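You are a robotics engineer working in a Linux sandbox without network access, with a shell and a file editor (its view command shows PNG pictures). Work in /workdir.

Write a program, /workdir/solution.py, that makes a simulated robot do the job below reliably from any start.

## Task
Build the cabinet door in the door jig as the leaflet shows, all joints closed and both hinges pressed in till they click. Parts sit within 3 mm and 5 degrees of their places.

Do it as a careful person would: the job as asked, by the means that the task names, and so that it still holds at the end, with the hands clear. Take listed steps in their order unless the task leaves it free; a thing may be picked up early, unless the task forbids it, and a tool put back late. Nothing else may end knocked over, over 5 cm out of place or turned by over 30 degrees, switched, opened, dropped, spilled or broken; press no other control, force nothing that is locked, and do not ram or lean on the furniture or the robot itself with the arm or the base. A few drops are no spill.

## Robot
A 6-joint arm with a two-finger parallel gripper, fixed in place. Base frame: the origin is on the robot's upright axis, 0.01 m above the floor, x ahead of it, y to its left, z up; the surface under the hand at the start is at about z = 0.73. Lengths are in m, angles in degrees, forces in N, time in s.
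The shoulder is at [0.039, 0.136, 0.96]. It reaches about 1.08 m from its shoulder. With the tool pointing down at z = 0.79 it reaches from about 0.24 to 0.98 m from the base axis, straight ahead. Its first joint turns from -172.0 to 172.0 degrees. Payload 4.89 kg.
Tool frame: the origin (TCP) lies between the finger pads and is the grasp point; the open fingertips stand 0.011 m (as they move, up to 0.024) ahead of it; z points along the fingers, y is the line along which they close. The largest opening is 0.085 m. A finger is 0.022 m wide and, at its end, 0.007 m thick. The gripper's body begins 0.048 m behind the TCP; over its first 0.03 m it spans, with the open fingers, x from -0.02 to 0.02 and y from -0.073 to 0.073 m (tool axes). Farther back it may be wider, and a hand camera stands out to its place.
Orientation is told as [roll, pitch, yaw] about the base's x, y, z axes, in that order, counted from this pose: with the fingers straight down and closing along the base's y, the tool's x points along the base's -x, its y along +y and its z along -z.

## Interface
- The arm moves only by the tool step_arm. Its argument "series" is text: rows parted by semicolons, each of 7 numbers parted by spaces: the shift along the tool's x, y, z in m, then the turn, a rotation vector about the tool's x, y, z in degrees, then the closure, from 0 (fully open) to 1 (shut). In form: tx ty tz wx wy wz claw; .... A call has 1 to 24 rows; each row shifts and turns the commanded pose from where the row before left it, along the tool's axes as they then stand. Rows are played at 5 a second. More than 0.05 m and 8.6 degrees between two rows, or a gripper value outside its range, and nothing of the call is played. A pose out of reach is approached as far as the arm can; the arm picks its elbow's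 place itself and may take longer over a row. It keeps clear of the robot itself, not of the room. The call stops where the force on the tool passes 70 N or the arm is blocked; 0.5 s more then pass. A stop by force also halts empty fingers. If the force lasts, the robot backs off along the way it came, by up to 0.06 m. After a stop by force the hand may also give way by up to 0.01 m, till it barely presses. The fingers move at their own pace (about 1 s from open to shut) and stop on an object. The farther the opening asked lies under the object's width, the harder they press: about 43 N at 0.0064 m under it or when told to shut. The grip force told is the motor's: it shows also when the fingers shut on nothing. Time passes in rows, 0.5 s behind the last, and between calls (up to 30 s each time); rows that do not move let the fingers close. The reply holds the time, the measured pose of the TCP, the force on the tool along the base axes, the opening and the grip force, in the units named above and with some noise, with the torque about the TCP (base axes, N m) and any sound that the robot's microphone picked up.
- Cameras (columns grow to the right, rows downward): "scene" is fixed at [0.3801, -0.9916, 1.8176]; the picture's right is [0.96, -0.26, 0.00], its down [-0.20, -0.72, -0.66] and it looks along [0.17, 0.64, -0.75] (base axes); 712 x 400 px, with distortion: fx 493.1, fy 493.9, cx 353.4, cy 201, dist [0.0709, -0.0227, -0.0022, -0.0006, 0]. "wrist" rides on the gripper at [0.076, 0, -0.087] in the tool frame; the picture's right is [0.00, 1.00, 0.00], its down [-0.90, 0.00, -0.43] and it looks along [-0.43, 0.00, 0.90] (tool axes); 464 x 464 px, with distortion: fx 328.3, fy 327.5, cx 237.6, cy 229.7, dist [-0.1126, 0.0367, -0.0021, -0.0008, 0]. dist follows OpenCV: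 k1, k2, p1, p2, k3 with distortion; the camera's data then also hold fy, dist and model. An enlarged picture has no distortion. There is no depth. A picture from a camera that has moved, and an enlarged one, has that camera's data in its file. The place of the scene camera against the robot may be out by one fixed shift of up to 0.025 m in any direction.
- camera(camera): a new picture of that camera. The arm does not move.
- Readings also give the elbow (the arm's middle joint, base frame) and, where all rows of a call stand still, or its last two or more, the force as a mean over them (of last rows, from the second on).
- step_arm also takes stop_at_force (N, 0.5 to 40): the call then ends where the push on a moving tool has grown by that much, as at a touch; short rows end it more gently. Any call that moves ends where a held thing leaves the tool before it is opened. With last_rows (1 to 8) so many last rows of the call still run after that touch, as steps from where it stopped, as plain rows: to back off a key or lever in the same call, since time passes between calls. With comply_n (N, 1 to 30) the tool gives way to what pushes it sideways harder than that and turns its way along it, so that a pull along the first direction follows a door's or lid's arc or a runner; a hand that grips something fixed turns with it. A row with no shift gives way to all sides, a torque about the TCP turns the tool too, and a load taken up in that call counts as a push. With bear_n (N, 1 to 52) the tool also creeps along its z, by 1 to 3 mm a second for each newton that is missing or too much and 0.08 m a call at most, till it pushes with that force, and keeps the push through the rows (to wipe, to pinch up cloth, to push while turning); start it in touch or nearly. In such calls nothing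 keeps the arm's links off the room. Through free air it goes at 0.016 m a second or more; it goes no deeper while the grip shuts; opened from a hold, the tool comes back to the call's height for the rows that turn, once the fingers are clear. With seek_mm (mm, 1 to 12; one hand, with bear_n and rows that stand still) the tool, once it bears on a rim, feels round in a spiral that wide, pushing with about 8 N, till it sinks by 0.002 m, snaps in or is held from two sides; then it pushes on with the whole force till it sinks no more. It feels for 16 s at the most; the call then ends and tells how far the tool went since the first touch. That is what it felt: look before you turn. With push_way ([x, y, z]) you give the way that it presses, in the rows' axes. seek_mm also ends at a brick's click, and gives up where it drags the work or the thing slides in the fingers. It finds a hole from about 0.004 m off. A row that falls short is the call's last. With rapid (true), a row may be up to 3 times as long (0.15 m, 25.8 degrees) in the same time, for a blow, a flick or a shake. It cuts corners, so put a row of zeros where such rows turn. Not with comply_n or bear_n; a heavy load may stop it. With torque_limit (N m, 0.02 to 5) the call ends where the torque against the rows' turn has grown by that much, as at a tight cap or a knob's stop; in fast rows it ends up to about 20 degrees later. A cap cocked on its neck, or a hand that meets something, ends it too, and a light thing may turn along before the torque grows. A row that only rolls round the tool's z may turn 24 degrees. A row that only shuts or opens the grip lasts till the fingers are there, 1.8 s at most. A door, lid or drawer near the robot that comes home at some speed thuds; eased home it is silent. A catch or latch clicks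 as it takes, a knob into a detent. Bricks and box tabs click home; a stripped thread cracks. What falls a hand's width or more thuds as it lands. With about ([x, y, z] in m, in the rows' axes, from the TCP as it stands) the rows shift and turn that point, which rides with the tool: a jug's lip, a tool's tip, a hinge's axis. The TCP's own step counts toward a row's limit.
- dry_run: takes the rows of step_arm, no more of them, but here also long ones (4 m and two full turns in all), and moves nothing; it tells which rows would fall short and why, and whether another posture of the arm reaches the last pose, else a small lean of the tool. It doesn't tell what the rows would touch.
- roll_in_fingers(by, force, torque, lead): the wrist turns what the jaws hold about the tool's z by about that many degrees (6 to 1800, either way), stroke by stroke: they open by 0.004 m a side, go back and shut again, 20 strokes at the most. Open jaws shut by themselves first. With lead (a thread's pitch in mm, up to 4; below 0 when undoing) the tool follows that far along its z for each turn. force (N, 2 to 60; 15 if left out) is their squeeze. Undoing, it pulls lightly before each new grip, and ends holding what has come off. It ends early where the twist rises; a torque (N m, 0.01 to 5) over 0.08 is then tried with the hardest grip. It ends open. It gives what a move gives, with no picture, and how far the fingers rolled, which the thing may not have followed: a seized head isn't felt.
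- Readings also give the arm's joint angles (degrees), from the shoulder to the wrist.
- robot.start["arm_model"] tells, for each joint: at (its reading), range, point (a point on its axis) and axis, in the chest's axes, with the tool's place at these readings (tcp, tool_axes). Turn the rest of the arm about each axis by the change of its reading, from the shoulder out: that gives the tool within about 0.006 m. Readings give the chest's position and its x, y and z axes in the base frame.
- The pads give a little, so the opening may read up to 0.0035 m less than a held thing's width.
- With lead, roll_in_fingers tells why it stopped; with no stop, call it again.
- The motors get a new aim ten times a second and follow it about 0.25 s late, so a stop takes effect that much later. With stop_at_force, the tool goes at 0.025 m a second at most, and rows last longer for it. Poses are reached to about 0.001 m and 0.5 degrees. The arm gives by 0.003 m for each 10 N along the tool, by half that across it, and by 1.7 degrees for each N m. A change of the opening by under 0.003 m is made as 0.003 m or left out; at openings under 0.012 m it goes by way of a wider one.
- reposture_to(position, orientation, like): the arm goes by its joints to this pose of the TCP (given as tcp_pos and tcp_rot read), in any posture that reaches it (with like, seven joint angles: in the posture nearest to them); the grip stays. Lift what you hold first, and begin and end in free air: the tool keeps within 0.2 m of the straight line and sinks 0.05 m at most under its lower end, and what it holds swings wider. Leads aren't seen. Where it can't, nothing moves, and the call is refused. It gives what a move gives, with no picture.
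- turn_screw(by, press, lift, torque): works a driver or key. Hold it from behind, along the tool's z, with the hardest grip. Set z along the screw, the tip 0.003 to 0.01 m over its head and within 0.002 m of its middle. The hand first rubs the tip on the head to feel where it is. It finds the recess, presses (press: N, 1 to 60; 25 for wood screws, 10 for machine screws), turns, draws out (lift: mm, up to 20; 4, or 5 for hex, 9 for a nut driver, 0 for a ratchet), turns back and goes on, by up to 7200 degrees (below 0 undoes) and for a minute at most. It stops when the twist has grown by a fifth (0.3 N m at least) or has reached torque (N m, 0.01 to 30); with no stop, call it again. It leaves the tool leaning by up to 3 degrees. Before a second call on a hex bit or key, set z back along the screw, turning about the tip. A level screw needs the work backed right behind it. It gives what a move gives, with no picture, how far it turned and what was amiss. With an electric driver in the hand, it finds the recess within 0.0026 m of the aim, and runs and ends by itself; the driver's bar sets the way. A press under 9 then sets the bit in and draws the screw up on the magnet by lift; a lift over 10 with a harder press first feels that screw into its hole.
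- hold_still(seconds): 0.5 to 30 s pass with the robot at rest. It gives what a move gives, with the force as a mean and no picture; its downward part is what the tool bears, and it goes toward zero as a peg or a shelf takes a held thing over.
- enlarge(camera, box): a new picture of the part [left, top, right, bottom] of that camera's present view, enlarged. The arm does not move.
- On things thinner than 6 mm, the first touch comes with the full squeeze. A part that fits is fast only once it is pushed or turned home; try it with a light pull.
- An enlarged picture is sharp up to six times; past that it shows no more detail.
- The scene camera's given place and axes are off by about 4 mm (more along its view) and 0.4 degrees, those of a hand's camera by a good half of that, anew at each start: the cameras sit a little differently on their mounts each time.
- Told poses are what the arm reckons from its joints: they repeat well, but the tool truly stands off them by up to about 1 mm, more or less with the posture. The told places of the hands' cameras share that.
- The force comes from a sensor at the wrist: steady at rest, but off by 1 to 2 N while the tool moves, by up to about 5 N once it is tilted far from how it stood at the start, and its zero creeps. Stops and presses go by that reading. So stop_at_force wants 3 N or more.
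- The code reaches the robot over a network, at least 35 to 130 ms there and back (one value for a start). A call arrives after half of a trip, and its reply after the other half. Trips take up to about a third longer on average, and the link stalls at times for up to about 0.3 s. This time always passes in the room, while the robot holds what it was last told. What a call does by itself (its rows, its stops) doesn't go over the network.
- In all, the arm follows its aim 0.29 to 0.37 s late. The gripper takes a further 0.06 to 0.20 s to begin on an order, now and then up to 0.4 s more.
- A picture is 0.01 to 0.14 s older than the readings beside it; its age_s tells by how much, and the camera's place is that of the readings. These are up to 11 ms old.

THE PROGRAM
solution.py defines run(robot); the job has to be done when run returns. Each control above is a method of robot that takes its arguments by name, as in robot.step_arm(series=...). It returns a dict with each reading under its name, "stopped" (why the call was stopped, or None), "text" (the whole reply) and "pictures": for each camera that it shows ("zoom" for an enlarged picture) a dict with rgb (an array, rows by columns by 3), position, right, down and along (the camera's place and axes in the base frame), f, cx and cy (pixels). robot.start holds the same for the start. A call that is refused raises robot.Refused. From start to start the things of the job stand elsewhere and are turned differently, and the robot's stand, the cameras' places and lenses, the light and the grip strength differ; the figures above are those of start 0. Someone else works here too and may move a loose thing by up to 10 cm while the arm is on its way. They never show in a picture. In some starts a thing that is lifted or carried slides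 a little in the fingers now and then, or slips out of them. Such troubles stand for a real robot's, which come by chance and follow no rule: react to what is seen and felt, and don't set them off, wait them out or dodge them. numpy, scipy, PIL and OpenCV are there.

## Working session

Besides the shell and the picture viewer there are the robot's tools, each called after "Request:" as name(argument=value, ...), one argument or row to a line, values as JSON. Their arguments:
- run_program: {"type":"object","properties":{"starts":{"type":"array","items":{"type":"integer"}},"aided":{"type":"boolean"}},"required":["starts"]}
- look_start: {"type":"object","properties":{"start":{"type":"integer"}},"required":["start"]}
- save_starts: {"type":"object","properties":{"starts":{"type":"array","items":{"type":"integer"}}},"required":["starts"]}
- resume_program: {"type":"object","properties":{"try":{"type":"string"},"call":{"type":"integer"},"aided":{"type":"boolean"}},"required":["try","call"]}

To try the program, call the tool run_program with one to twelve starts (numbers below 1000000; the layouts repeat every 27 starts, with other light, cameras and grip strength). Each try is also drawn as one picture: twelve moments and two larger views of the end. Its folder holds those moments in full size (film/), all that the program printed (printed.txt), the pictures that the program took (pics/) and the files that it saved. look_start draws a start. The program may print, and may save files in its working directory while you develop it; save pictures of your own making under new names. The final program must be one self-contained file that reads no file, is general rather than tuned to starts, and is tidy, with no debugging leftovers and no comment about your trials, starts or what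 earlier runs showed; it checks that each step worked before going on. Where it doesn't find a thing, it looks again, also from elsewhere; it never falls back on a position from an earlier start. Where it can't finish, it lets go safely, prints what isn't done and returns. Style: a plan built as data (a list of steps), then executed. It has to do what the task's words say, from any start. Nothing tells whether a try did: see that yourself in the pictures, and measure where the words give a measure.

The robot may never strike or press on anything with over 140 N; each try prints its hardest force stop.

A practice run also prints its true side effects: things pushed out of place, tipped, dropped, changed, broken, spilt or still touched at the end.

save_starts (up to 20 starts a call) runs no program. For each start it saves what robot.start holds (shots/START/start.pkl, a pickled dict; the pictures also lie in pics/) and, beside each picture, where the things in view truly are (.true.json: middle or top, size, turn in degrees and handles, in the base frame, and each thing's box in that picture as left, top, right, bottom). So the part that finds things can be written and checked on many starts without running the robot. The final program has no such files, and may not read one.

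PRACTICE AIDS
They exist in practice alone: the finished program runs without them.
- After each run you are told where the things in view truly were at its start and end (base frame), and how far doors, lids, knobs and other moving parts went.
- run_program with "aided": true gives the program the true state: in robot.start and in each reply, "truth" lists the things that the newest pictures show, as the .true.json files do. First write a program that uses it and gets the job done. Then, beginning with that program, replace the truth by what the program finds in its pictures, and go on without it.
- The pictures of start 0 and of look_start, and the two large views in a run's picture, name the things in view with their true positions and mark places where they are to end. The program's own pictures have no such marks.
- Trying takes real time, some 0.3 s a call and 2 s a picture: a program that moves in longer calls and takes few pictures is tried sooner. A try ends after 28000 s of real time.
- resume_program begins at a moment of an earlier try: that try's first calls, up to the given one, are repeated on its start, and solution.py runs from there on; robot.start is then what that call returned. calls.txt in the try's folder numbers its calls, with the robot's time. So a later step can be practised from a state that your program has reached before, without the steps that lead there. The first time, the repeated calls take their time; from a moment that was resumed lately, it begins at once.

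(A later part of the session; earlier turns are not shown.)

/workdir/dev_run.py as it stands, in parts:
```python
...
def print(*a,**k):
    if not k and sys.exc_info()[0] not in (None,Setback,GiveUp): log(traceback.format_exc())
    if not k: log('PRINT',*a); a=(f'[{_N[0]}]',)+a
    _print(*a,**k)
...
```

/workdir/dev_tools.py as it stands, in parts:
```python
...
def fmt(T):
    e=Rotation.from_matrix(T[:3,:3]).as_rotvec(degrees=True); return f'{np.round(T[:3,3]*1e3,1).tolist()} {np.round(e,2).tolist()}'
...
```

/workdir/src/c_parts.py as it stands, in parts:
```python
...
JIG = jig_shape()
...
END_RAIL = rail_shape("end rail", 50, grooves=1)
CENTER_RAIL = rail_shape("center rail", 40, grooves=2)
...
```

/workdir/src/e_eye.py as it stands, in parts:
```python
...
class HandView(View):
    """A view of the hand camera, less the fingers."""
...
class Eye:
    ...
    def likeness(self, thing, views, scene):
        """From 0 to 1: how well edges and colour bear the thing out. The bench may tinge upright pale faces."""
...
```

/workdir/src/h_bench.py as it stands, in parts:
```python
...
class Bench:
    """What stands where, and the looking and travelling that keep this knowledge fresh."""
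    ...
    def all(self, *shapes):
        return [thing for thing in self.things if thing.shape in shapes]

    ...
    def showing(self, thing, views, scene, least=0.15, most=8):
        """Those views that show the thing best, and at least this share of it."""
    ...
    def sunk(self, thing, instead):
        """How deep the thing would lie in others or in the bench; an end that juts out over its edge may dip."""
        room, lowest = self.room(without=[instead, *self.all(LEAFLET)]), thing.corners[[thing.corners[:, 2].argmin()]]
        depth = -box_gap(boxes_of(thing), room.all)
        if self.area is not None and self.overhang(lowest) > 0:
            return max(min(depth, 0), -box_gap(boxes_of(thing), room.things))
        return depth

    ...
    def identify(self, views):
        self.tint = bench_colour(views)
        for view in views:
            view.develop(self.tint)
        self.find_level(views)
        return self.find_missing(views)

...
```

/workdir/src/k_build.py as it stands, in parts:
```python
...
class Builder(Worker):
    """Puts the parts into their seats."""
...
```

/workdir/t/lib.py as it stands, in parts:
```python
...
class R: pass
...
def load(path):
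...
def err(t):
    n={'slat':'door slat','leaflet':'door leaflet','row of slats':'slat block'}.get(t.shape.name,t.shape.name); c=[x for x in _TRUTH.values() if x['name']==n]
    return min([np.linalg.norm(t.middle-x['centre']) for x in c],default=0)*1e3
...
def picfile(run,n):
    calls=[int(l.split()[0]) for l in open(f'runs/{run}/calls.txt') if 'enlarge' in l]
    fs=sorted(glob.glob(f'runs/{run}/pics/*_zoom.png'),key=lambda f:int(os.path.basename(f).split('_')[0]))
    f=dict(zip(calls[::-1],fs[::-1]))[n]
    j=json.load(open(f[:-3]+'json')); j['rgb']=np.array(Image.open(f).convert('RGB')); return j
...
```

View /workdir/t/a.png

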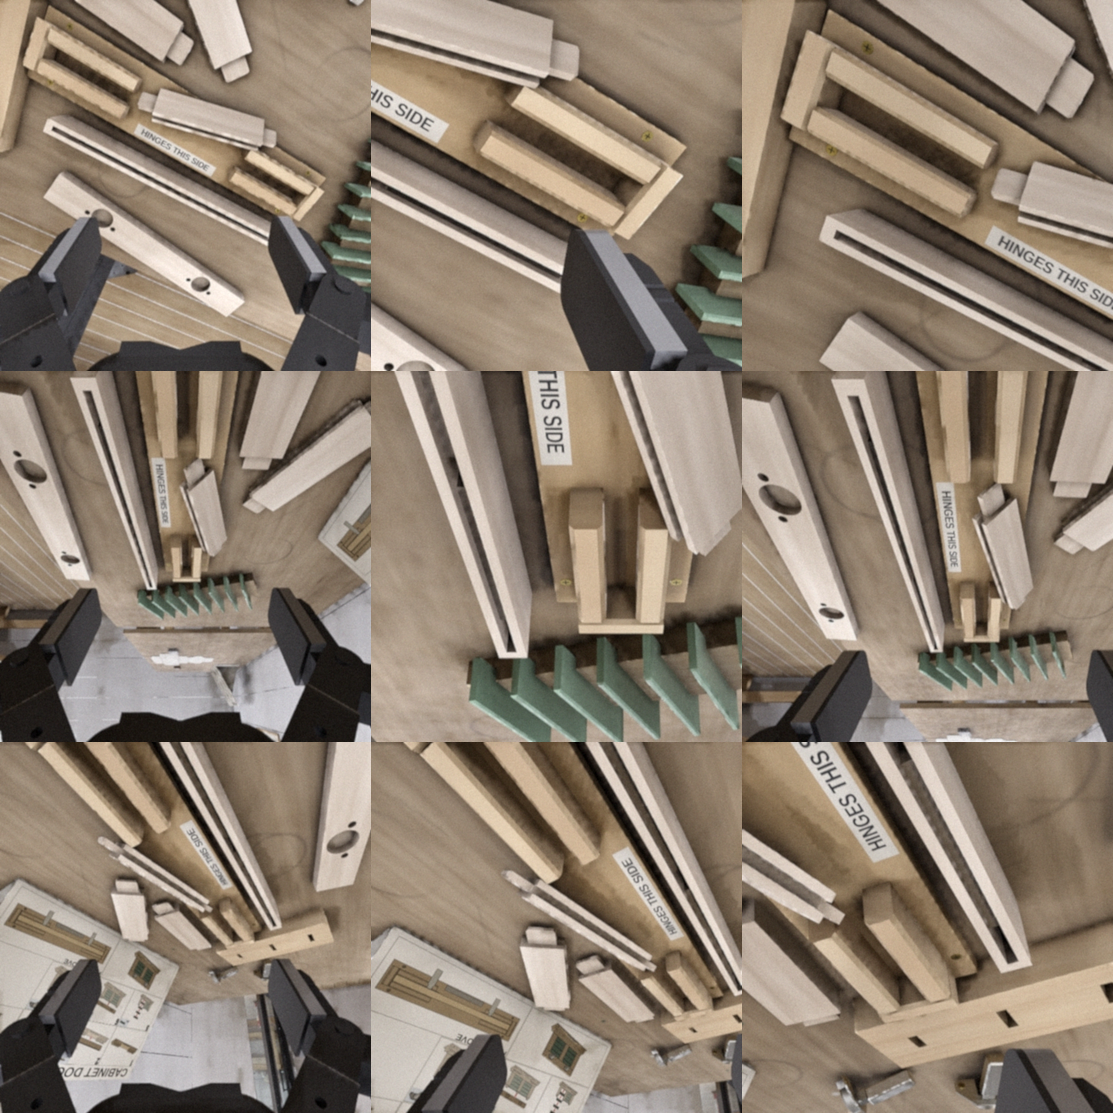

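```bash
cd /workdir && cat src/c_parts.py && cat dev_run.py && cat dev_tools.py | head -80
```

```text
# ---------------------------------------------------------------- the kit (mm)

PALE, YELLOW, GREEN, GREY = range(4)


def rectangle(x, y, z):
    return [(x[0], y[0], z), (x[1], y[0], z), (x[1], y[1], z), (x[0], y[1], z)]


def jig_shape():
    solids = [block(440, 90, (-12, 0))]
    for end in (1, -1):
        foot, top = end * np.array([195.8, 213.8]), end * np.array([198.8, 210.8])
        solids.append(layers((foot, 55.8, 0), (foot, 55.8, 25), (top, 55.8, 28)))
        for side in (1, -1):
            run, foot, top = (end * 85, end * 195), side * np.array([9.9, 27.9]), side * np.array([12.9, 24.9])
            solids.append(layers((run, foot, 0), (run, foot, 25), (run, top, 28)))
    return Shape("door jig", YELLOW, solids, [(LABEL, Z)], spacing=6)


def stile_shape(name, groove_side, cups=()):
    """Two walls and, between them, the back, the groove's floor from mortise to mortise and the ends."""
    core = [(390, (-25, 1))] + [(np.multiply(x, end), z) for end in (1, -1)
                                for x, z in (((11.5, 153.5), (1, 16)), ((186.5, 195), (1, 25)))]
    solids = [block(390, (3.55, 9.5), 50), block(390, (-9.5, -3.55), 50)]
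    solids += [block(x, 7.1, np.multiply(z, groove_side)) for x, z in core]
    outlines = []
    for x in cups:
        outlines += [(ring(x, -9.5, 2.5, 35.4), -Y)] + [(ring(x + d, -9.5, -3.5, 8.8, 10), -Y) for d in (-24, 24)]
    return Shape(name, PALE, solids, outlines, [] if cups else [Z])


def rail_shape(name, width, grooves):
    tenon = width - 18
    core = (-width / 2 if grooves == 1 else -tenon / 2, tenon / 2)
    solids = [block(width, (3.55, 9.5), 144), block(width, (-9.5, -3.55), 144), block(core, 19, 144),
              layers((tenon - 3, 3.6, -94), (tenon, 6.35, -91.5), (tenon, 6.35, 91.5), (tenon - 3, 3.6, 94))]
    return Shape(name, PALE, solids, twins=[X] if grooves == 1 else [X, Y, Z], spacing=3.5)


def hinge_shape():
    rim = ((12.9, 18.7), (29.6, 3), (30.9, 0.5), (30.9, -11), (29.9, -13), (27.9, -14))
    flange = [(side * x, y, z) for side in (1, -1) for y in (-1.7, 0) for x, z in rim]
    arm = [(side * x, y, z) for side in (1, -1) for y in (-62.6, -11.7)
           for x, z in ((7.5, 1.5), (8.75, 2.7), (8.75, 14.2), (7.5, 15.4))]
    cup = ring(0, 0, 0, 34.6) + ring(0, 8.8, 0, 34.6) + ring(0, 11.3, 0, 30.6)
    dowels = [ring(x, 0, -6, 7.6, 15) + ring(x, 8, -6, 7.6, 15) + ring(x, 10, -6, 5.2, 15) for x in (-24, 24)]
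    solids = [Solid(corners) for corners in (arm, flange, cup, *dowels)] + [block(12.5, (-12.5, -1.7), (0.2, 11.2))]
    return Shape("cup hinge", GREY, solids, spacing=2.5)


CUPS = (105, -105)
LABEL = rectangle((-65, 65), (-42, -26), 0)
JIG = jig_shape()
PLAIN_STILE = stile_shape("plain stile", 1)
HINGE_STILE = stile_shape("hinge stile", -1, cups=CUPS)
END_RAIL = rail_shape("end rail", 50, grooves=1)
CENTER_RAIL = rail_shape("center rail", 40, grooves=2)
SLAT = Shape("slat", GREEN, [layers((136, 3, -19.75), (139, 6, -17.25), (139, 6, 17.25), (136, 3, 19.75))],
             twins=[X, Y, Z], spacing=3.5)
HINGE = hinge_shape()
RAIL_BLOCK = Shape("rail block", YELLOW, [block(90, 220, 32)], twins=[Z], spacing=6)
SLAT_BLOCK = Shape("slat block", YELLOW, [block(90, 300, 22)], twins=[Z], spacing=6)
RACK_SLOTS = [shift(0, (36 * i - 126) * MM, 18.75 * MM) for i in range(8)]
SLAT_ROW = Shape("row of slats", GREEN, [Solid(apply(slot, SLAT.corners) / MM) for slot in RACK_SLOTS],
                 twins=[Z], spacing=6)
LEAFLET = Shape("leaflet", GREY, [block(420, 326, 3)], spacing=12)


def laid(shape, rotation, lift=0.0):
    """The pose with this rotation in which the shape's lowest point is at the height lift."""
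    return shift(z=lift - apply(rotation, shape.corners)[:, 2].min()) @ rotation


def on_face(normal):
    """A rotation that turns this outward normal down."""
    return pose(Rotation.align_vectors([-Z], [normal])[0].as_matrix())


@functools.lru_cache(maxsize=None)
def resting_poses(shape):
    """The ways in which the shape can lie on a level top."""
    if shape is LEAFLET:
        return [laid(shape, turn(X, 54))]
    if shape is SLAT_ROW:
        return resting_poses(SLAT_BLOCK)
    if shape is HINGE:
        planes = ConvexHull(shape.corners).equations[:, :3]
        rough = [(0, -0.28, -0.96), Y, (0, -0.05, 1), (0.68, -0.1, 0.72), (-0.68, -0.1, 0.72)]
        faces = [planes[(planes @ normal).argmax()] for normal in rough]
    else:
        faces = {END_RAIL: [Y, X, -X], CENTER_RAIL: [Y, X], SLAT: [-Z, Y], PLAIN_STILE: [-Z, Y, Z],
                 HINGE_STILE: [Y, -Y, -Z, Z]}.get(shape, [-Z])
    return [laid(shape, on_face(normal)) for normal in faces]


def usual_poses(shape):
    return resting_poses(shape)[:1]


@functools.lru_cache(maxsize=None)
def lying_poses(shape):
    """The resting poses, and those lying on other things or leaning on low ones."""
    poses = resting_poses(shape) + [shift(z=11 * MM) @ T for T in resting_poses(shape)]
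    if shape is not HINGE:
        slopes = np.degrees(np.arcsin(np.array([16, 33, 52, 73]) * MM / (2 * shape.radius)))
        poses += [slanted(shape, 0, 0, lift) for lift in (19, 30, 39)]
        poses += [slanted(shape, 0, roll, 0) for roll in (18, 36, 60)]
        poses += [slanted(shape, slope, 0, 0) for slope in slopes]
        poses += [slanted(shape, 1.5 * slope, 0, 12) for slope in slopes[:2]]
    return poses


def slanted(shape, slope, roll, lift):
    """A board lying on its face, rolled about its length, with one end raised and all lifted (mm)."""
    long, across = (Z, X) if shape in (END_RAIL, CENTER_RAIL) else (X, Z)
    return laid(shape, on_face(Y) @ turn(across, slope) @ turn(long, roll), lift * MM)


def tippings(shape, place):
    """A lying pose, then the poses from which a board falls into it: raised about either of its long edges."""
    size, down = np.ptp(shape.corners, axis=0), -place[2, :3]
    long = np.eye(3)[size.argmax()]
    yield place
    for side in (1, -1) if shape is not HINGE and abs(down[1]) > 0.9 else ():
        edge = shift(*(down + side * np.cross(long, down)) * size / 2)
        yield place @ edge @ turn(long, -55 * side) @ inv(edge)


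@functools.lru_cache(maxsize=None)
def fallen_poses(shape):
    """Further poses in which a part may come to rest after a fall."""
    if shape is HINGE:
        changes = [(X, 0, 20), (X, 0, 31), (X, 0, 39), *itertools.product((X, Y), (20, -20), [0])]
        return [laid(shape, turn(axis, tilt) @ T, lift * MM)
                for T in resting_poses(shape) for axis, tilt, lift in changes]
    slopes = np.degrees(np.arcsin(np.array([0, 14, 28, 42, 60, 85, 110]) * MM / (2 * shape.radius)))
    rolls = range(-180, 180, 30) if shape is HINGE_STILE else range(-90, 91, 30 if shape is PLAIN_STILE else 18)
    return [slanted(shape, slope, roll, lift) for roll in rolls
            for lift, count in ((0, 7), (12, 3), (22, 2)) for slope in slopes[:count]]


KIT = {JIG: 1, PLAIN_STILE: 1, HINGE_STILE: 1, END_RAIL: 2, CENTER_RAIL: 1, HINGE: 2,
       SLAT: 8, SLAT_BLOCK: 1, RAIL_BLOCK: 1, LEAFLET: 1}

# A part goes into its seat along a way, over a stroke (mm) from its first touch at the joints (mm, by the
# seats that receive it). The hand may let go of it where no more than the coast (mm) is left.
Seat = namedtuple("Seat", "name shape pose way stroke coast joints")


def seats():
    yield Seat("jig", JIG, np.eye(4), -Z, 0, 0, {})
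    yield Seat("plain stile", PLAIN_STILE, shift(z=0.025), -Z, 28, 0, {"jig": (0, 0, 28)})
    for name, shape, x in (("center", CENTER_RAIL, 0), ("left", END_RAIL, -170), ("right", END_RAIL, 170)):
        place = shift(x * MM, 0, 0.122) @ turn(Z, 180 * (x > 0))
        yield Seat(f"{name} rail", shape, place, -Z, 22, 0, {"plain stile": (x, 0, 50)})
    for bay, side in (("left", -1), ("right", 1)):
        joints = {f"{bay} rail": (side * 152, 0, 216), "center rail": (side * 13, 0, 216)}
        for i, foot in enumerate(41 + 39.5 * np.arange(4)):
            place = shift(side * 0.0825, 0, (foot + 19.75) * MM)
            yield Seat(f"{bay} slat {i + 1}", SLAT, place, -Z, 216 - foot, 182 - foot, joints)
    tenons = {"left rail": (-170, 0, 216), "center rail": (0, 0, 216), "right rail": (170, 0, 216)}
    yield Seat("hinge stile", HINGE_STILE, shift(z=0.219), -Z, 22, 17, tenons)
    for name, x in zip(("right hinge", "left hinge"), CUPS):
        yield Seat(name, HINGE, shift(x * MM, -0.0095, 0.2215), Y, 11.3, 0, {"hinge stile": (x, -9.5, 221.5)})


SEATS = {seat.name: seat for seat in seats()}

# Where a stile that lies on the wrong side is set down to be gripped anew: leaning on the jig's front,
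# or on the rails with its cups to the back.
HEEL = shift(0, 9.5 * MM, -25 * MM)
DETOURS = {PLAIN_STILE: [SEATS["plain stile"]._replace(pose=shift(y=-42.3 * MM) @ turn(X, -30) @ inv(HEEL), stroke=4)],
           HINGE_STILE: [SEATS["hinge stile"]._replace(pose=SEATS["hinge stile"].pose @ turn(Z, 180))]}
# How closing fingers may rock a leaning part about its foot.
ROCKING = {PLAIN_STILE: [heel @ turn(X, 16) @ inv(heel) for heel in (HEEL, turn(Z, 180) @ HEEL)]}
# For parts that look nearly the same from both edges: the turn that brings X onto the grooved edge.
GROOVES = {END_RAIL: np.eye(4), PLAIN_STILE: turn(Y, -90), HINGE_STILE: turn(Y, 90)}


import os,sys
def _wrap(cls,name,show):
    f=getattr(cls,name)
    def g(s,*a,**k):
        t0=time.process_time(); r=f(s,*a,**k); log(' ',name,show(s,r,*a),'cpu %.0f'%(time.process_time()-t0)); return r
    setattr(cls,name,g)
_wrap(Builder,'next_move',lambda s,r,seat:f'{r[0].shape.name} {r[1] and (fmt(r[1].tool),r[1].gap,r[1].vector.round(3))}' if not isinstance(r[1],Hold) else f'{r[0].shape.name} seat={r[2] and (r[2] is seat or fmt(r[2].pose))} cost {r[1].cost:.1f} grip {fmt(r[1].grip.tool)} open {r[1].opening*1e3:.0f} rock {apart(r[1].rock,np.eye(4))[1]:.0f}')
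_wrap(Builder,'refresh',lambda s,r,t:f'{t.shape.name} {fmt(t.pose)} {verr(t)}')
_wrap(Builder,'take',lambda s,r,t,h:f'gap {s.arm.gap*1e3:.1f}/{h.grip.width*1e3:.1f}')
_wrap(Builder,'line_up',lambda s,r,seat,n:f'goal {fmt(inv(s.jig.pose@seat.pose)@r)} at {fmt(inv(s.jig.pose@seat.pose)@s.held.place(s.arm.at))}')
_wrap(Builder,'lower',lambda s,r,seat,n:f'{r} {door(s,s.held)} {dforce(s)}')
_wrap(Builder,'press',lambda s,r,seat,n:f'{r} {door(s,s.held)} {dforce(s)}')
_wrap(Builder,'inspect',lambda s,r,t:f'{t.seat and t.seat.name} {r} {truth(s,{"slat":"door slat"}.get(t.shape.name,t.shape.name))}')
_JS=[]
for _n in ('joint_support','topmost'):
    def _g(s,*a,_f=getattr(Eye,_n)): _JS.append(_f(s,*a)); return _JS[-1]
    setattr(Eye,_n,_g)
_sj=Builder.sight_joined
def sj(s,t,seat,side):
    _JS.clear(); r=_sj(s,t,seat,side); log('  joined',seat.name,r[0],'home %.2f else %.2f'%(_JS[0],max(_JS[2:]))); return r
Builder.sight_joined=sj
_gt=Eye.groove_true
def gt(s,t,*a):
    r=_gt(s,t,*a); log('  groove',t.shape.name,'%.2f'%r); return r
Eye.groove_true=gt
_wrap(Builder,'find_missing',lambda s,r,v,*p:f'{r} {[(t.shape.name,verr(t)) for t in s.things[-1:]]}')
_wrap(Builder,'touch_down',lambda s,r,*v:f'tip {(s.arm.at[2,3]-finger_reach(s.arm.gap)-s.level)*1e3:.1f} F {s.arm.force}')
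_wrap(Builder,'put_down',lambda s,r,p:fmt(p))
_wrap(Builder,'survey',lambda s,r:f'{versus(s)} {fmt(s.eye.mount)} {s.level:.4f} {fmt(s.jig.pose)} side {fmt(inv(camera_pose(s.robot.start["pictures"]["scene"]))@s.side_camera)}')
_wrap(Arm,'feed',lambda s,r,*a:f'{r} {fmt(s.at)} F {s.force} T {s.torque}')
_print=print
def print(*a,**k):
    if not k and sys.exc_info()[0] not in (None,Setback,GiveUp): log(traceback.format_exc())
    if not k: log('PRINT',*a); a=(f'[{_N[0]}]',)+a
    _print(*a,**k)
_carry=carry_out
_rec=Builder.recover
def rec(s):
    check(s,'recover'); _rec(s); pickle.dump(state(s),open(f'rec{_N[0]}.pkl','wb'))
Builder.recover=rec
def carry_out(b,step,tries):
    if step.action is Builder.__mro__[2].survey or step.title.startswith('find'):
        if b.things: return True
        step=step._replace(action=Builder.survey)
    elif step.arguments and b.seated(step.arguments[0]) and _RES: return True
    else: check(b,step.title)
    if _RES:
        _RES[0]-=1
        if _RES[0]<0: return True
    log('STEP',step.title,'t=%.0f'%b.arm.reading['time'])
    try: return _carry(b,step,tries)
    finally:
        if step.title.startswith('find'): pickle.dump(dict(views=_VIEWS,start=b.robot.start,truth=_TRUTH,state=state(b)),open('survey.pkl','wb'))
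        _VIEWS.clear()
_run=run; _RES=[]
def run(robot):
    global Builder
    if 'arm_model' in robot.start and robot.start['time']<0.01: b=Builder(Spy(robot))
    else:
        L=[l.split() for l in open('/workdir/resume.txt') if l.strip()]
        p,n=min(L,key=lambda l:np.linalg.norm(pickle.load(open('/workdir/runs/'+l[0],'rb'))['aim'][:3,3]-robot.start['tcp_pos']))
        b=resumed(robot,p); _RES.append(int(n))
        if b.last_seen is not None: b.recover()
    B=Builder; init=B.__init__
    B.__init__=lambda s,r:setattr(s,'__dict__',b.__dict__)
    try: _run(robot)
    except Exception: log(traceback.format_exc()); print('ERR',traceback.format_exc()[-300:])
    if b.jig: check(b,'end')
# ---- development only
import pickle, time, traceback
from PIL import Image, ImageDraw
_T0=time.time(); _LOG=open('log.txt','w',buffering=1); _TRUTH={}; _VIEWS=[]; _N=[0]; _NOW=[]
def log(*a): print(f'[{_N[0]} {time.time()-_T0:.0f}s]',*a,file=_LOG)
def fmt(T):
    e=Rotation.from_matrix(T[:3,:3]).as_rotvec(degrees=True); return f'{np.round(T[:3,3]*1e3,1).tolist()} {np.round(e,2).tolist()}'
class Spy:
    def __init__(s,r): s._r=r; s.start=r.start; s.Refused=r.Refused
    def __getattr__(s,n):
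        f=getattr(s._r,n)
        def g(**k):
            _N[0]+=1; r=f(**k)
            for t in r.get('truth') or []: _TRUTH[(t['name'],tuple(np.round(t['centre'],2)))]=t
            extra=[l for l in r['text'].split('\n') if not l.startswith(('time','tcp_','ft_','wrist_t','finger_gap','grip_f','joint','elbow','chest','mean','force')) and 'times; it has' not in l]
            if extra: log('   !',' | '.join(e[:150] for e in extra),r.get('ft_force'),r.get('finger_gap'))
            if r.get('truth'): _NOW[:]=r['truth']
            return r
        return g
def draw(eye,v,things,k=2):
    im=Image.fromarray(v.rgb).resize((v.rgb.shape[1]*k,v.rgb.shape[0]*k),Image.BICUBIC); dr=ImageDraw.Draw(im)
    for t in things:
        c,_=eye.visible_edges(v,t,things)
        for u in (v.project(apply(eye.relative(v,t),t.shape.points[c]))+.5)*k: dr.rectangle([u[0]-1,u[1]-1,u[0],u[1]],fill=(255,0,0) if t.held else (0,255,255))
    return im
def versus(b):
    for t in b.things:
        n={'slat':'door slat','leaflet':'door leaflet'}.get(t.shape.name,t.shape.name)
        c=[x for x in _TRUTH.values() if x['name']==n]
        if c:
            x=min(c,key=lambda x:np.linalg.norm(t.middle-x['centre'])); log('  vs',n,((t.middle-x['centre'])*1e3).round(1),x['tilt'])
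_snap=Bench.snap
def snap(s,*a,**k):
    vs=_snap(s,*a,**k)
    for i,v in enumerate(vs): v.call=_N[0]-len(vs)+1+i; _VIEWS.append(dict(call=v.call,rgb=v.rgb,f=v.f,centre=v.centre,told=v.told,stand=v.stand,gap=s.arm.gap))
    return vs
Bench.snap=snap
_side=Bench.side_view
def side(s,p):
    v=_side(s,p); v.call=_N[0]; _VIEWS.append(dict(call=v.call,rgb=v.rgb,f=v.f,centre=v.centre,told=v.told,stand=v.stand,gap=s.arm.gap,tool=v.tool,balls=s.arm.kinematics.balls(s.arm.angles))); return v
Bench.side_view=side
def state(b): return dict(extra={k:getattr(b,k,None) for k in ('rack_drawn','taken_from','last_seen','side_camera','side_tint','in_hand','last_support')},n=_N[0],target=getattr(b,'target',None) and (b.target.name,[t is b.target for t in [SEATS[b.target.name],*DETOURS.get(b.target.shape,())]].index(True)),things=[(t.shape.name,t.pose,t.held,t.seat and t.seat.name) for t in b.things],grip=getattr(b,'grip',None) and tuple(b.grip),level=b.level,tint=b.tint,area=b.area,mount=b.eye.mount,aim=b.arm.aim,opening=b.arm.opening,pictures={n:dict(p,rgb=np.zeros(p['rgb'].shape[:2]+(0,))) for n,p in b.robot.start['pictures'].items()},model=b.robot.start['arm_model'])

SHAPES={s.name:s for s in (JIG,PLAIN_STILE,HINGE_STILE,END_RAIL,CENTER_RAIL,SLAT,HINGE,RAIL_BLOCK,SLAT_BLOCK,LEAFLET)}
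def restore(b,st):
    b.things=[]
    for n,p,h,s in st['things']:
        t=Thing(SHAPES[n],p); t.held=h; t.seat=SEATS.get(s); b.things.append(t)
    b.level,b.tint,b.area,b.eye.mount=st['level'],st['tint'],st['area'],st['mount']; b.jig,=b.all(JIG)
    b.jig.seat=SEATS['jig']; b.arm.aim=st['aim']; b.arm.opening=st['opening']
    b.target=st.get('target') and [SEATS[st['target'][0]],*DETOURS.get(SEATS[st['target'][0]].shape,())][st['target'][1]]; b.grip=st.get('grip') and Grip(*st['grip']); b.__dict__.update({k:v for k,v in st.get('extra',{}).items() if v is not None})
def keep_views(): pickle.dump(_VIEWS,open('views.pkl','wb'))
def check(b,tag=''): pickle.dump(state(b),open(f'ck{_N[0]}.pkl','wb')); log('checkpoint',_N[0],tag)
def resumed(robot,path):
    st=pickle.load(open('/workdir/runs/'+path,'rb')); st=st.get('state',st)
    spy=Spy(robot); spy.start=dict(robot.start,arm_model=st['model'],pictures=st['pictures'])
    b=Builder(spy); restore(b,st); _N[0]=st.get('n',0); return b
_fit=Eye.fit
def save_views(b,views,things=()):
    for v in views: draw(b.eye,v,list({*b.things,*things})).save(f'v{v.call:04d}.jpg',quality=85)
def door(b,t): return fmt(inv(b.jig.pose)@t.place(b.arm.at))
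def dforce(b): return (b.arm.force@b.jig.pose[:3,:3]).round(1).tolist()
def truth(b,*names):
    for t in _NOW:
        p=apply(inv(b.jig.pose),t['centre'])*1e3
        if (not names or t['name'] in names) and abs(p[1])<60 and abs(p[0])<220: log('   true',t['name'],p.round(1).tolist(),t['yaw'],t['tilt'])
_sh=Builder.sight_held
def verr(t,tool=None):
    n={'slat':'door slat'}.get(t.shape.name,t.shape.name); c=[x for x in _NOW if x['name']==n]; m=apply(t.place(tool),t.shape.middle)
    return c and ((m-min(c,key=lambda x:np.linalg.norm(m-x['centre']))['centre'])*1e3).round(1).tolist()
def sh(s,views):
    t=s.held; p=t.pose; a=s.in_hand
    if s.last_support==1: pickle.dump(dict(state=state(s),views=_VIEWS[-len(views):],truth=list(_NOW)),open(f'held{_N[0]}.pkl','wb'))
    t0=time.process_time(); _sh(s,views); save_views(s,views)
    log('   held',t.shape.name,fmt(inv(p)@t.pose),'%.2f/%.2f'%(s.eye.support(t,views[:-1],s.things),s.eye.support(t,views[-1:],s.things)),'err',verr(t,s.arm.at),'SLID '+fmt(s.in_hand@inv(a)) if apart(a,s.in_hand)[0]>1e-5 else '','cpu %.0f'%(time.process_time()-t0))
Builder.sight_held=sh
_sd=Builder.sight_door
def sd(s,views):
    c=views[-1].told; r=_sd(s,views); J=s.jig.pose@shift(z=.1)
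    log('   door',fmt(inv(J)@r@J),'side',(apply(inv(views[-1].told)@r,J[:3,3])-apply(inv(c),J[:3,3])).round(4)*1e3,[((inv(s.jig.pose)@t.pose)[:3,3]*1e3-t.seat.pose[:3,3]*1e3).round(1).tolist() for t in s.things if t.seat and t.shape not in (JIG,SLAT,HINGE)]); return r
```

Request:
save_starts(
  starts=[20,47,74],
)

```text
shots/20: start.pkl, pics/000_scene.true.json, pics/000_wrist.true.json
shots/47: start.pkl, pics/000_scene.true.json, pics/000_wrist.true.json
shots/74: start.pkl, pics/000_scene.true.json, pics/000_wrist.true.json
```

```bash
cd /workdir && python3 - <<'E'
import json
for s in (20,47,74):
    j=json.load(open(f'shots/{s}/pics/000_scene.true.json'))
    L=j if isinstance(j,list) else j.get('things',j)
    for t in L:
        if 'rail' in t['name'] or 'jig' in t['name']: print(s,{k:v for k,v in t.items() if k not in('box',)})
E
cat > t/u1.py <<'E'
exec(open('/workdir/t/lib.py').read())
def unaided(run,start,lo,hi):
    r=R(); r.start=pickle.load(open(f'shots/{start}/start.pkl','rb')); b=Builder(r)
    calls=[int(l.split()[0]) for l in open(f'runs/{run}/calls.txt') if 'enlarge' in l]
    V=[]
    for k,c in enumerate(calls[lo:hi]):
        j=picfile(run,c)
        if j['rgb'].shape[0]==j['rgb'].shape[1]: v=HandView(j,k,0.0851); v.call=c; V.append(v)
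    _TRUTH.clear()
    for n in ('scene','wrist'):
        j=json.load(open(f'shots/{start}/pics/000_{n}.true.json')); L=j if isinstance(j,list) else j['things']
        _TRUTH.update({(t['name'],tuple(t['centre'])):t for t in L})
    return b,V
E
cat > /tmp/a.py <<'E'
exec(open('/workdir/t/u1.py').read())
b,V=unaided('045_start20',20,0,18)
f=Bench.fitted
def g(s,shape,place,*a,**k):
    r=f(s,shape,place,*a,**k)
    if shape in (CENTER_RAIL,END_RAIL) and np.linalg.norm(r[0].middle-[.839,-.055,.767])<0.03: print(shape.name,fmt(place),'->',fmt(r[0].pose),'%.2f'%r[1],'sunk %.1f'%(1e3*s.sunk(r[0],None)), 'like %.2f'%s.eye.likeness(r[0],s.showing(r[0],a[0],s.things),s.things))
    return r
Bench.fitted=g
print(b.identify(V)); print([(t.shape.name,round(err(t))) for t in b.things], b.level, fmt(b.all(JIG)[0].pose))
E
python3 /tmp/a.py
```

```text
20 {'name': 'end rail', 'centre': [0.9, 0.104, 0.744], 'size': [0.05, 0.019, 0.188], 'yaw': -3.0, 'tilt': 90, 'foot_top_z': [0.735, 0.754]}
20 {'name': 'end rail', 'centre': [0.959, 0.015, 0.744], 'size': [0.05, 0.019, 0.188], 'yaw': 144.0, 'tilt': 90, 'foot_top_z': [0.735, 0.754]}
20 {'name': 'center rail', 'centre': [0.839, -0.055, 0.767], 'size': [0.04, 0.019, 0.188], 'yaw': 14.0, 'tilt': 90, 'foot_top_z': [0.747, 0.788]}
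20 {'name': 'rail block', 'centre': [0.762, 0.23, 0.751], 'size': [0.09, 0.22, 0.032], 'yaw': -87.0, 'tilt': 0, 'foot_top_z': [0.735, 0.767]}
47 {'name': 'end rail', 'centre': [0.9, 0.104, 0.748], 'size': [0.05, 0.019, 0.188], 'yaw': -3.0, 'tilt': 90, 'foot_top_z': [0.739, 0.758]}
47 {'name': 'end rail', 'centre': [0.959, 0.014, 0.748], 'size': [0.05, 0.019, 0.188], 'yaw': 144.0, 'tilt': 90, 'foot_top_z': [0.739, 0.758]}
47 {'name': 'center rail', 'centre': [0.839, -0.055, 0.772], 'size': [0.04, 0.019, 0.188], 'yaw': 14.0, 'tilt': 90, 'foot_top_z': [0.751, 0.793]}
74 {'name': 'end rail', 'centre': [0.9, 0.104, 0.756], 'size': [0.05, 0.019, 0.188], 'yaw': -3.0, 'tilt': 90, 'foot_top_z': [0.747, 0.766]}
74 {'name': 'end rail', 'centre': [0.959, 0.014, 0.756], 'size': [0.05, 0.019, 0.188], 'yaw': 144.0, 'tilt': 90, 'foot_top_z': [0.747, 0.766]}
74 {'name': 'center rail', 'centre': [0.839, -0.055, 0.78], 'size': [0.04, 0.019, 0.188], 'yaw': 14.0, 'tilt': 90, 'foot_top_z': [0.759, 0.801]}
74 {'name': 'rail block', 'centre': [0.762, 0.229, 0.763], 'size': [0.09, 0.22, 0.032], 'yaw': -87.0, 'tilt': 0, 'foot_top_z': [0.747, 0.779]}
center rail [838.9, -52.5, 765.6] [-82.2, -10.94, 12.42] -> [839.7, -55.4, 765.8] [-83.86, -9.51, 11.73] 0.44 sunk 2.3 like 0.44
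center rail [838.9, -52.5, 765.6] [-82.2, -10.94, 12.42] -> [839.7, -55.4, 765.8] [-83.86, -9.51, 11.73] 0.44 sunk 2.3 like 0.44
center rail [840.8, -56.1, 763.6] [-14.74, 119.82, -119.82] -> [838.9, -56.7, 763.8] [-21.06, 121.79, -123.33] 0.00 sunk 4.3 like 0.45
center rail [837.7, -56.3, 766.1] [58.13, 75.72, -58.13] -> [837.6, -56.4, 766.3] [59.3, 74.89, -57.85] 0.42 sunk 1.0 like 0.42
center rail [840.8, -56.1, 774.6] [-14.74, 119.82, -119.82] -> [840.2, -55.7, 775.2] [-15.22, 119.9, -120.53] 0.44 sunk 1.8 like 0.44
center rail [838.9, -52.5, 765.6] [-82.2, -10.94, 12.42] -> [839.7, -55.4, 765.8] [-83.86, -9.51, 11.73] 0.44 sunk 2.3 like 0.44
center rail [840.8, -56.1, 763.6] [-14.74, 119.82, -119.82] -> [838.9, -56.7, 763.8] [-21.06, 121.79, -123.33] 0.00 sunk 4.3 like 0.45
center rail [837.7, -56.3, 766.1] [58.13, 75.72, -58.13] -> [837.6, -56.4, 766.3] [59.3, 74.89, -57.85] 0.42 sunk 1.0 like 0.42
center rail [840.8, -56.1, 774.6] [-14.74, 119.82, -119.82] -> [840.2, -55.7, 775.2] [-15.22, 119.9, -120.53] 0.44 sunk 1.8 like 0.44
center rail [838.9, -52.5, 765.6] [-82.2, -10.94, 12.42] -> [839.7, -55.4, 765.8] [-83.86, -9.51, 11.73] 0.44 sunk 2.3 like 0.44
center rail [840.8, -56.1, 763.6] [-14.74, 119.82, -119.82] -> [838.9, -56.7, 763.8] [-21.06, 121.79, -123.33] 0.00 sunk 4.3 like 0.45
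center rail [837.7, -56.3, 766.1] [58.13, 75.72, -58.13] -> [837.6, -56.4, 766.3] [59.3, 74.89, -57.85] 0.42 sunk 1.0 like 0.42
center rail [840.8, -56.1, 774.6] [-14.74, 119.82, -119.82] -> [840.2, -55.7, 775.2] [-15.22, 119.9, -120.53] 0.44 sunk 1.8 like 0.44
center rail [838.7, -55.9, 766.5] [49.64, -106.39, 115.25] -> [838.3, -56.5, 768.0] [47.83, -108.39, 116.09] 0.00 sunk 5.7 like 0.60
center rail [839.0, -55.1, 772.3] [34.57, -120.47, 125.25] -> [838.0, -56.3, 768.8] [47.3, -108.55, 116.58] 0.00 sunk 6.0 like 0.58
center rail [840.3, -54.2, 759.8] [-86.72, 15.95, 41.0] -> [839.0, -56.0, 764.7] [-87.67, 14.8, 38.19] 0.00 sunk 4.2 like 0.60
center rail [836.4, -55.3, 771.8] [44.44, -102.22, 117.2] -> [837.8, -56.4, 769.1] [47.43, -107.69, 116.33] 0.00 sunk 5.4 like 0.57
['center rail']
[('slat block', 0), ('slat', 1), ('slat', 2), ('slat', 5), ('slat', 2), ('slat', 3), ('slat', 2), ('slat', 2), ('slat', 2), ('hinge stile', 1), ('plain stile', 1), ('door jig', 0), ('rail block', 2), ('leaflet', 0), ('end rail', 2), ('end rail', 2), ('cup hinge', 1), ('cup hinge', 1)] 0.7350871636751308 [811.2, -38.9, 746.9] [-0.01, -0.09, -90.61]
```

```bash
cd /workdir && cat src/g_room.py && sed -n 1,110p src/b_shapes.py && grep -n "overlap_allowed\|\.sunk(" src/*.py
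```

```text
# ---------------------------------------------------------------- keeping clear

Boxes = namedtuple("Boxes", "middles axes halves")
# Straight moves (up, toward the base) with which a way may begin or end.
LEADS = ((0.03, 0), (0.07, 0), (0.15, 0), (0.05, 0.1), (0.15, 0.12), (0.25, 0), (0.25, 0.08), (0.33, 0.05), (0.3, 0.2),
         (0.1, 0.22), (0.01, -0.08), (-0.08, 0), (-0.12, 0), (-0.15, 0.02), (-0.12, 0.08), (-0.13, 0.13))


def boxes(*placed):
    """The boxes round the solids of each (solids, pose)."""
    rows = [(apply(T, solid.middle), T[:3, :3], solid.half) for solids, T in placed for solid in solids]
    return Boxes(*map(np.array, zip(*rows)))


def carried(group, T):
    return Boxes(apply(T, group.middles), T[:3, :3] @ group.axes, group.halves)


def boxes_of(thing, place=None):
    return boxes((thing.shape.solids, thing.pose if place is None else place))


@functools.lru_cache(maxsize=None)
def hand_boxes(gap_mm):
    return boxes((hand_solids(gap_mm), np.eye(4)))


def ball_gaps(middles, radii, group):
    """The distance from each ball to each box."""
    local = np.einsum("abi,bij->abj", middles[:, None] - group.middles, group.axes)
    return np.linalg.norm(np.maximum(np.abs(local) - group.halves, 0), axis=2) - radii[:, None]


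def box_gap(first, second, enough=0.05):
    """The least distance between two groups of boxes, up to enough; below zero where they overlap."""
    i, j = np.nonzero(ball_gaps(first.middles, np.linalg.norm(first.halves, axis=1), second) < enough)
    if not len(i):
        return enough
    A, B = first.axes[i].transpose(0, 2, 1), second.axes[j].transpose(0, 2, 1)
    axes = unit(np.concatenate([A, B, np.cross(A[:, :, None], B[:, None]).reshape(-1, 9, 3) + 1e-9], axis=1))
    gaps = np.abs(axes @ (first.middles[i] - second.middles[j])[..., None])
    gaps -= np.abs(axes @ first.axes[i]) @ first.halves[i, :, None]
    gaps -= np.abs(axes @ second.axes[j]) @ second.halves[j, :, None]
    return min(enough, gaps.max(1).min())


class Room:
    """Tells how far the robot, with what it holds, keeps from the bench and the things on it."""

    def __init__(self, kinematics, level, things):
        self.kinematics = kinematics
        self.things = boxes(*[(thing.shape.solids, thing.pose) for thing in things]) if things else None
        top = Boxes(np.array([[1.3, 0, level - 0.5]]), np.eye(3)[None], np.array([[1, 2, 0.5]]))
        self.all = Boxes(*map(np.concatenate, zip(top, self.things))) if things else top

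    def clearance(self, tool, gap, load=None):
        """Below zero where the pose is out of reach or touches. The load is boxes in the tool frame."""
        q = self.kinematics.angles(tool)
        if q is None:
            return -1.0
        middles, radii = self.kinematics.balls(q)
        hand = carried(hand_boxes(round(gap / MM)), tool)
        gaps = [ball_gaps(middles, radii, self.all).min() - 5 * MM, box_gap(hand, self.all),
                ball_gaps(middles[:12], radii[:12], hand).min()]
        if load is not None:
            load = carried(load, tool)
            gaps += [box_gap(load, self.all), ball_gaps(middles, radii, load).min() - 4 * MM]
        return min(gaps)

    def passes(self, poses, gap, load, margin):
        return all(self.clearance(T, gap, load) >= margin for T in poses)

    def swing(self, A, B, straight):
        """Poses from A to B with all joints turning evenly, or with the TCP kept to a straight line; or None."""
        start, end = self.kinematics.angles(A, slack=5), self.kinematics.angles(B)
        if start is None or end is None:
            return None
        count = int(np.abs(end - start).max()) + 2
        fine = [self.kinematics.tool(q) for q in np.linspace(start, end, count)[1:-1]]
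        if straight:
            fine = [pose(T[:3, :3], place) for T, place in zip(fine, np.linspace(A[:3, 3], B[:3, 3], count)[1:])]
            angles = [self.kinematics.angles(T, slack=5) for T in (A, *fine, B)]
            if any(q is None for q in angles) or np.abs(np.diff(angles, axis=0)).max() > 20:
                return None
        poses = [A]
        for T, following in zip(fine, fine[1:] + [B]):
            distance, angle = apart(poses[-1], following)
            if distance > 0.042 or angle > 7:
                poses.append(T)
        return poses[1:] + [B]

    def routes(self, start, goal, gap, load, cost, count):
        """Up to count free ways from start to goal, each as poses, keeping as well clear as can be found."""
        widest = min(min(self.clearance(T, gap, load) for T in (start, goal)) - 2 * MM, 0.025)
        for margin in sorted({max(share * widest, 1 * MM) for share in (1, 0.6, 0.3)}, reverse=True):
            if ways := list(itertools.islice(self._routes(start, goal, gap, load, cost, margin), count)):
                return ways
        return []

    def _routes(self, start, goal, gap, load, cost, margin):
        """Ways that keep the margin; those that promise a low cost first."""
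        def leads(T):
            inward = -unit(T[:3, 3] * [1, 1, 0])
            ways = [[T] + line(T, moved(T, up * Z + back * inward), 0.04) for up, back in LEADS]
            least = min(margin, self.clearance(T, gap, load))
            return [[T]] + [way for way in ways if self.passes(way[1:], gap, load, max(least, -0.01))]

        def promise(pair):
            out, home = pair
            return cost(out + [between(out[-1], home[-1], share) for share in np.linspace(0, 1, 20)] + home)

        def stops(A, B):
            yield []
            dice = np.random.default_rng(0)
            ends = self.kinematics.angles(A, slack=5), self.kinematics.angles(B)
            for _ in range(8 if all(q is not None for q in ends) else 0):
                detour = dice.normal([0, -20, 10, 0, 0, 0], [20, 12, 15, 25, 10, 40])
                yield [self.kinematics.tool(np.mean(ends, 0) + detour)]

        pairs = sorted(itertools.product(leads(start), leads(goal)), key=promise)
        searches = [(out, home, straight, stops(out[-1], home[-1]))
                    for out, home in pairs for straight in ((False,) if load is None else (True, False))]
        for _ in range(9):
            for out, home, straight, choices in searches:
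                corners = [out[-1], *next(choices, []), home[-1]]
                legs = [self.swing(a, b, straight) for a, b in zip(corners, corners[1:])]
                if all(leg and self.passes(leg[::3] + leg[1::3] + leg[2::3], gap, load, margin) for leg in legs):
                    way = out + [T for leg in legs for T in leg] + home[-2::-1]
                    thirds = [between(a, b, share) for a, b in zip(way, way[1:]) for share in (0.33, 0.67)]
                    if self.passes(thirds[2:], gap, load, margin / 2):
                        yield way[1:]


# ---------------------------------------------------------------- shapes

class Solid:
    """A convex piece, given by its corners in mm."""

    def __init__(self, corners):
        self.corners = np.asarray(corners, float) * MM
        self.hull = ConvexHull(self.corners)
        self.planes = np.unique(self.hull.equations.round(7), axis=0)
        low, high = self.corners.min(0), self.corners.max(0)
        self.middle, self.half = (low + high) / 2, (high - low) / 2

    def edges(self):
        """(end, end, normal, normal) of each edge."""
        hull = self.hull
        for i, neighbours in enumerate(hull.neighbors):
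            for k, j in enumerate(neighbours):
                n1, n2 = hull.equations[i, :3], hull.equations[j, :3]
                if i < j and n1 @ n2 < 0.9999:
                    a, b = self.corners[np.delete(hull.simplices[i], k)]
                    yield a, b, n1, n2

    def holds(self, points):
        return (points @ self.planes[:, :3].T + self.planes[:, 3]).max(1) < 1e-6


def block(x, y, z):
    """A box over three ranges in mm; a single number is a width about zero."""
    spans = [(-s / 2, s / 2) if np.isscalar(s) else s for s in (x, y, z)]
    return Solid(list(itertools.product(*spans)))


def layers(*rectangles):
    """A solid through rectangles, each (x range, y range, z) as for block."""
    corners = []
    for x, y, z in rectangles:
        spans = [(-s / 2, s / 2) if np.isscalar(s) else s for s in (x, y)]
        corners += itertools.product(*spans, [z])
    return Solid(corners)


def ring(x, y, z, diameter, sides=24):
    """Points of a circle about an axis along Y."""
    angles = np.arange(sides) * 2 * np.pi / sides
    return [(x + diameter / 2 * np.cos(a), y, z + diameter / 2 * np.sin(a)) for a in angles]


class Shape:
    """A rigid thing made of solids, with outlines (polygon, normal) drawn on its faces.

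    It keeps points along all edges, each with the edge's direction and the normals of its two faces,
    and points spread over its skin. Twins are the half turns that leave it looking the same.
    """

    def __init__(self, name, colour, solids, outlines=(), twins=(), spacing=4.0):
        self.name, self.colour, self.solids = name, colour, solids
        self.twins = [np.eye(4)] + [turn(axis, 180) for axis in twins]
        self.corners = np.vstack([s.corners for s in solids])
        self.middle = (self.corners.min(0) + self.corners.max(0)) / 2
        self.radius = np.linalg.norm(self.corners - self.middle, axis=1).max()
        self.planes = np.vstack([s.planes for s in solids])
        self.first_planes = np.cumsum([0] + [len(s.planes) for s in solids[:-1]])
        edges, skin = [], []
        for solid in solids:
            others = [s for s in solids if s is not solid]
            edges.append(self._edge_points(solid, others, spacing))
            skin.append(self._skin_points(solid, others, 2 * spacing))
        for polygon, normal in outlines:
            ends = np.asarray(polygon, float) * MM
            edges += [self._along(a, b, np.r_[normal, normal, np.zeros(6)], spacing)
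                      for a, b in zip(ends, np.roll(ends, 1, 0))]
        self.points, self.tangents, *rest = np.hsplit(np.vstack(edges), 6)
        self.normals, self.across = np.array(rest[:2]), np.array(rest[2:])
        bend = (self.normals[0] * self.normals[1]).sum(1)
        self.sharp = (bend > 0.99999) | (bend < 0.9)
        self.lengthwise = np.abs(self.tangents[:, np.ptp(self.corners, axis=0).argmax()]) > 0.9
        self.skin, self.skin_normals = np.hsplit(np.vstack(skin), 2)

    def hides(self, eye, points):
        """Which points lie behind the shape, as seen from the eye."""
        at_eye = self.planes[:, :3] @ eye + self.planes[:, 3] + 0.15 * MM
        rate = (points - eye) @ self.planes[:, :3].T + 1e-12
        crossing = -at_eye / rate
        enter = np.maximum.reduceat(np.where(rate < 0, crossing, 0), self.first_planes, axis=1)
        leave = np.minimum.reduceat(np.where(rate > 0, crossing, 1), self.first_planes, axis=1)
        return (np.maximum(enter, 0) < np.minimum(leave, 1)).any(1)

    @staticmethod
    def _along(a, b, extra, spacing):
        length = np.linalg.norm(b - a) / MM
        count = max(1, round(length / spacing), min(4, int(length - spacing + 2.6)))
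        points = a + np.outer((np.arange(count) + 0.5) / count, b - a)
        return np.c_[points, np.tile(np.r_[unit(b - a), extra], (count, 1))]

    def _edge_points(self, solid, others, spacing):
        """The solid's edge points, less seams against others, each with the ways across its two faces."""
        rows = np.vstack([self._along(a, b, np.r_[n1, n2], spacing) for a, b, n1, n2 in solid.edges()])
        points, _, n1, n2 = np.hsplit(rows, 4)
        keep = np.ones(len(rows), bool)
        for own, other in ((n1, n2), (n2, n1)):
            inward = unit((own * other).sum(1, keepdims=True) * own - other)
            for neighbour in others:
                keep &= ~neighbour.holds(points - 0.2 * MM * inward - 0.02 * MM * own)
                keep &= ~neighbour.holds(points + 0.2 * MM * inward + 0.02 * MM * own)
            room = -(points @ solid.planes[:, :3].T + solid.planes[:, 3])
            rate = inward @ solid.planes[:, :3].T
            width = np.where(rate > 1e-4, room / np.maximum(rate, 1e-4), 1).min(1, keepdims=True)
            rows = np.c_[rows, inward * width]
        return rows[keep]

src/f_find.py:98:                if taken is None or box_gap(boxes((shape.solids[:3], T)), taken) > -overlap_allowed(shape) - 4 * MM:
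src/f_find.py:105:def overlap_allowed(shape):
src/h_bench.py:225:        sunk = self.sunk(thing, instead)
src/h_bench.py:227:        if doubled or sunk > overlap_allowed(shape):
```

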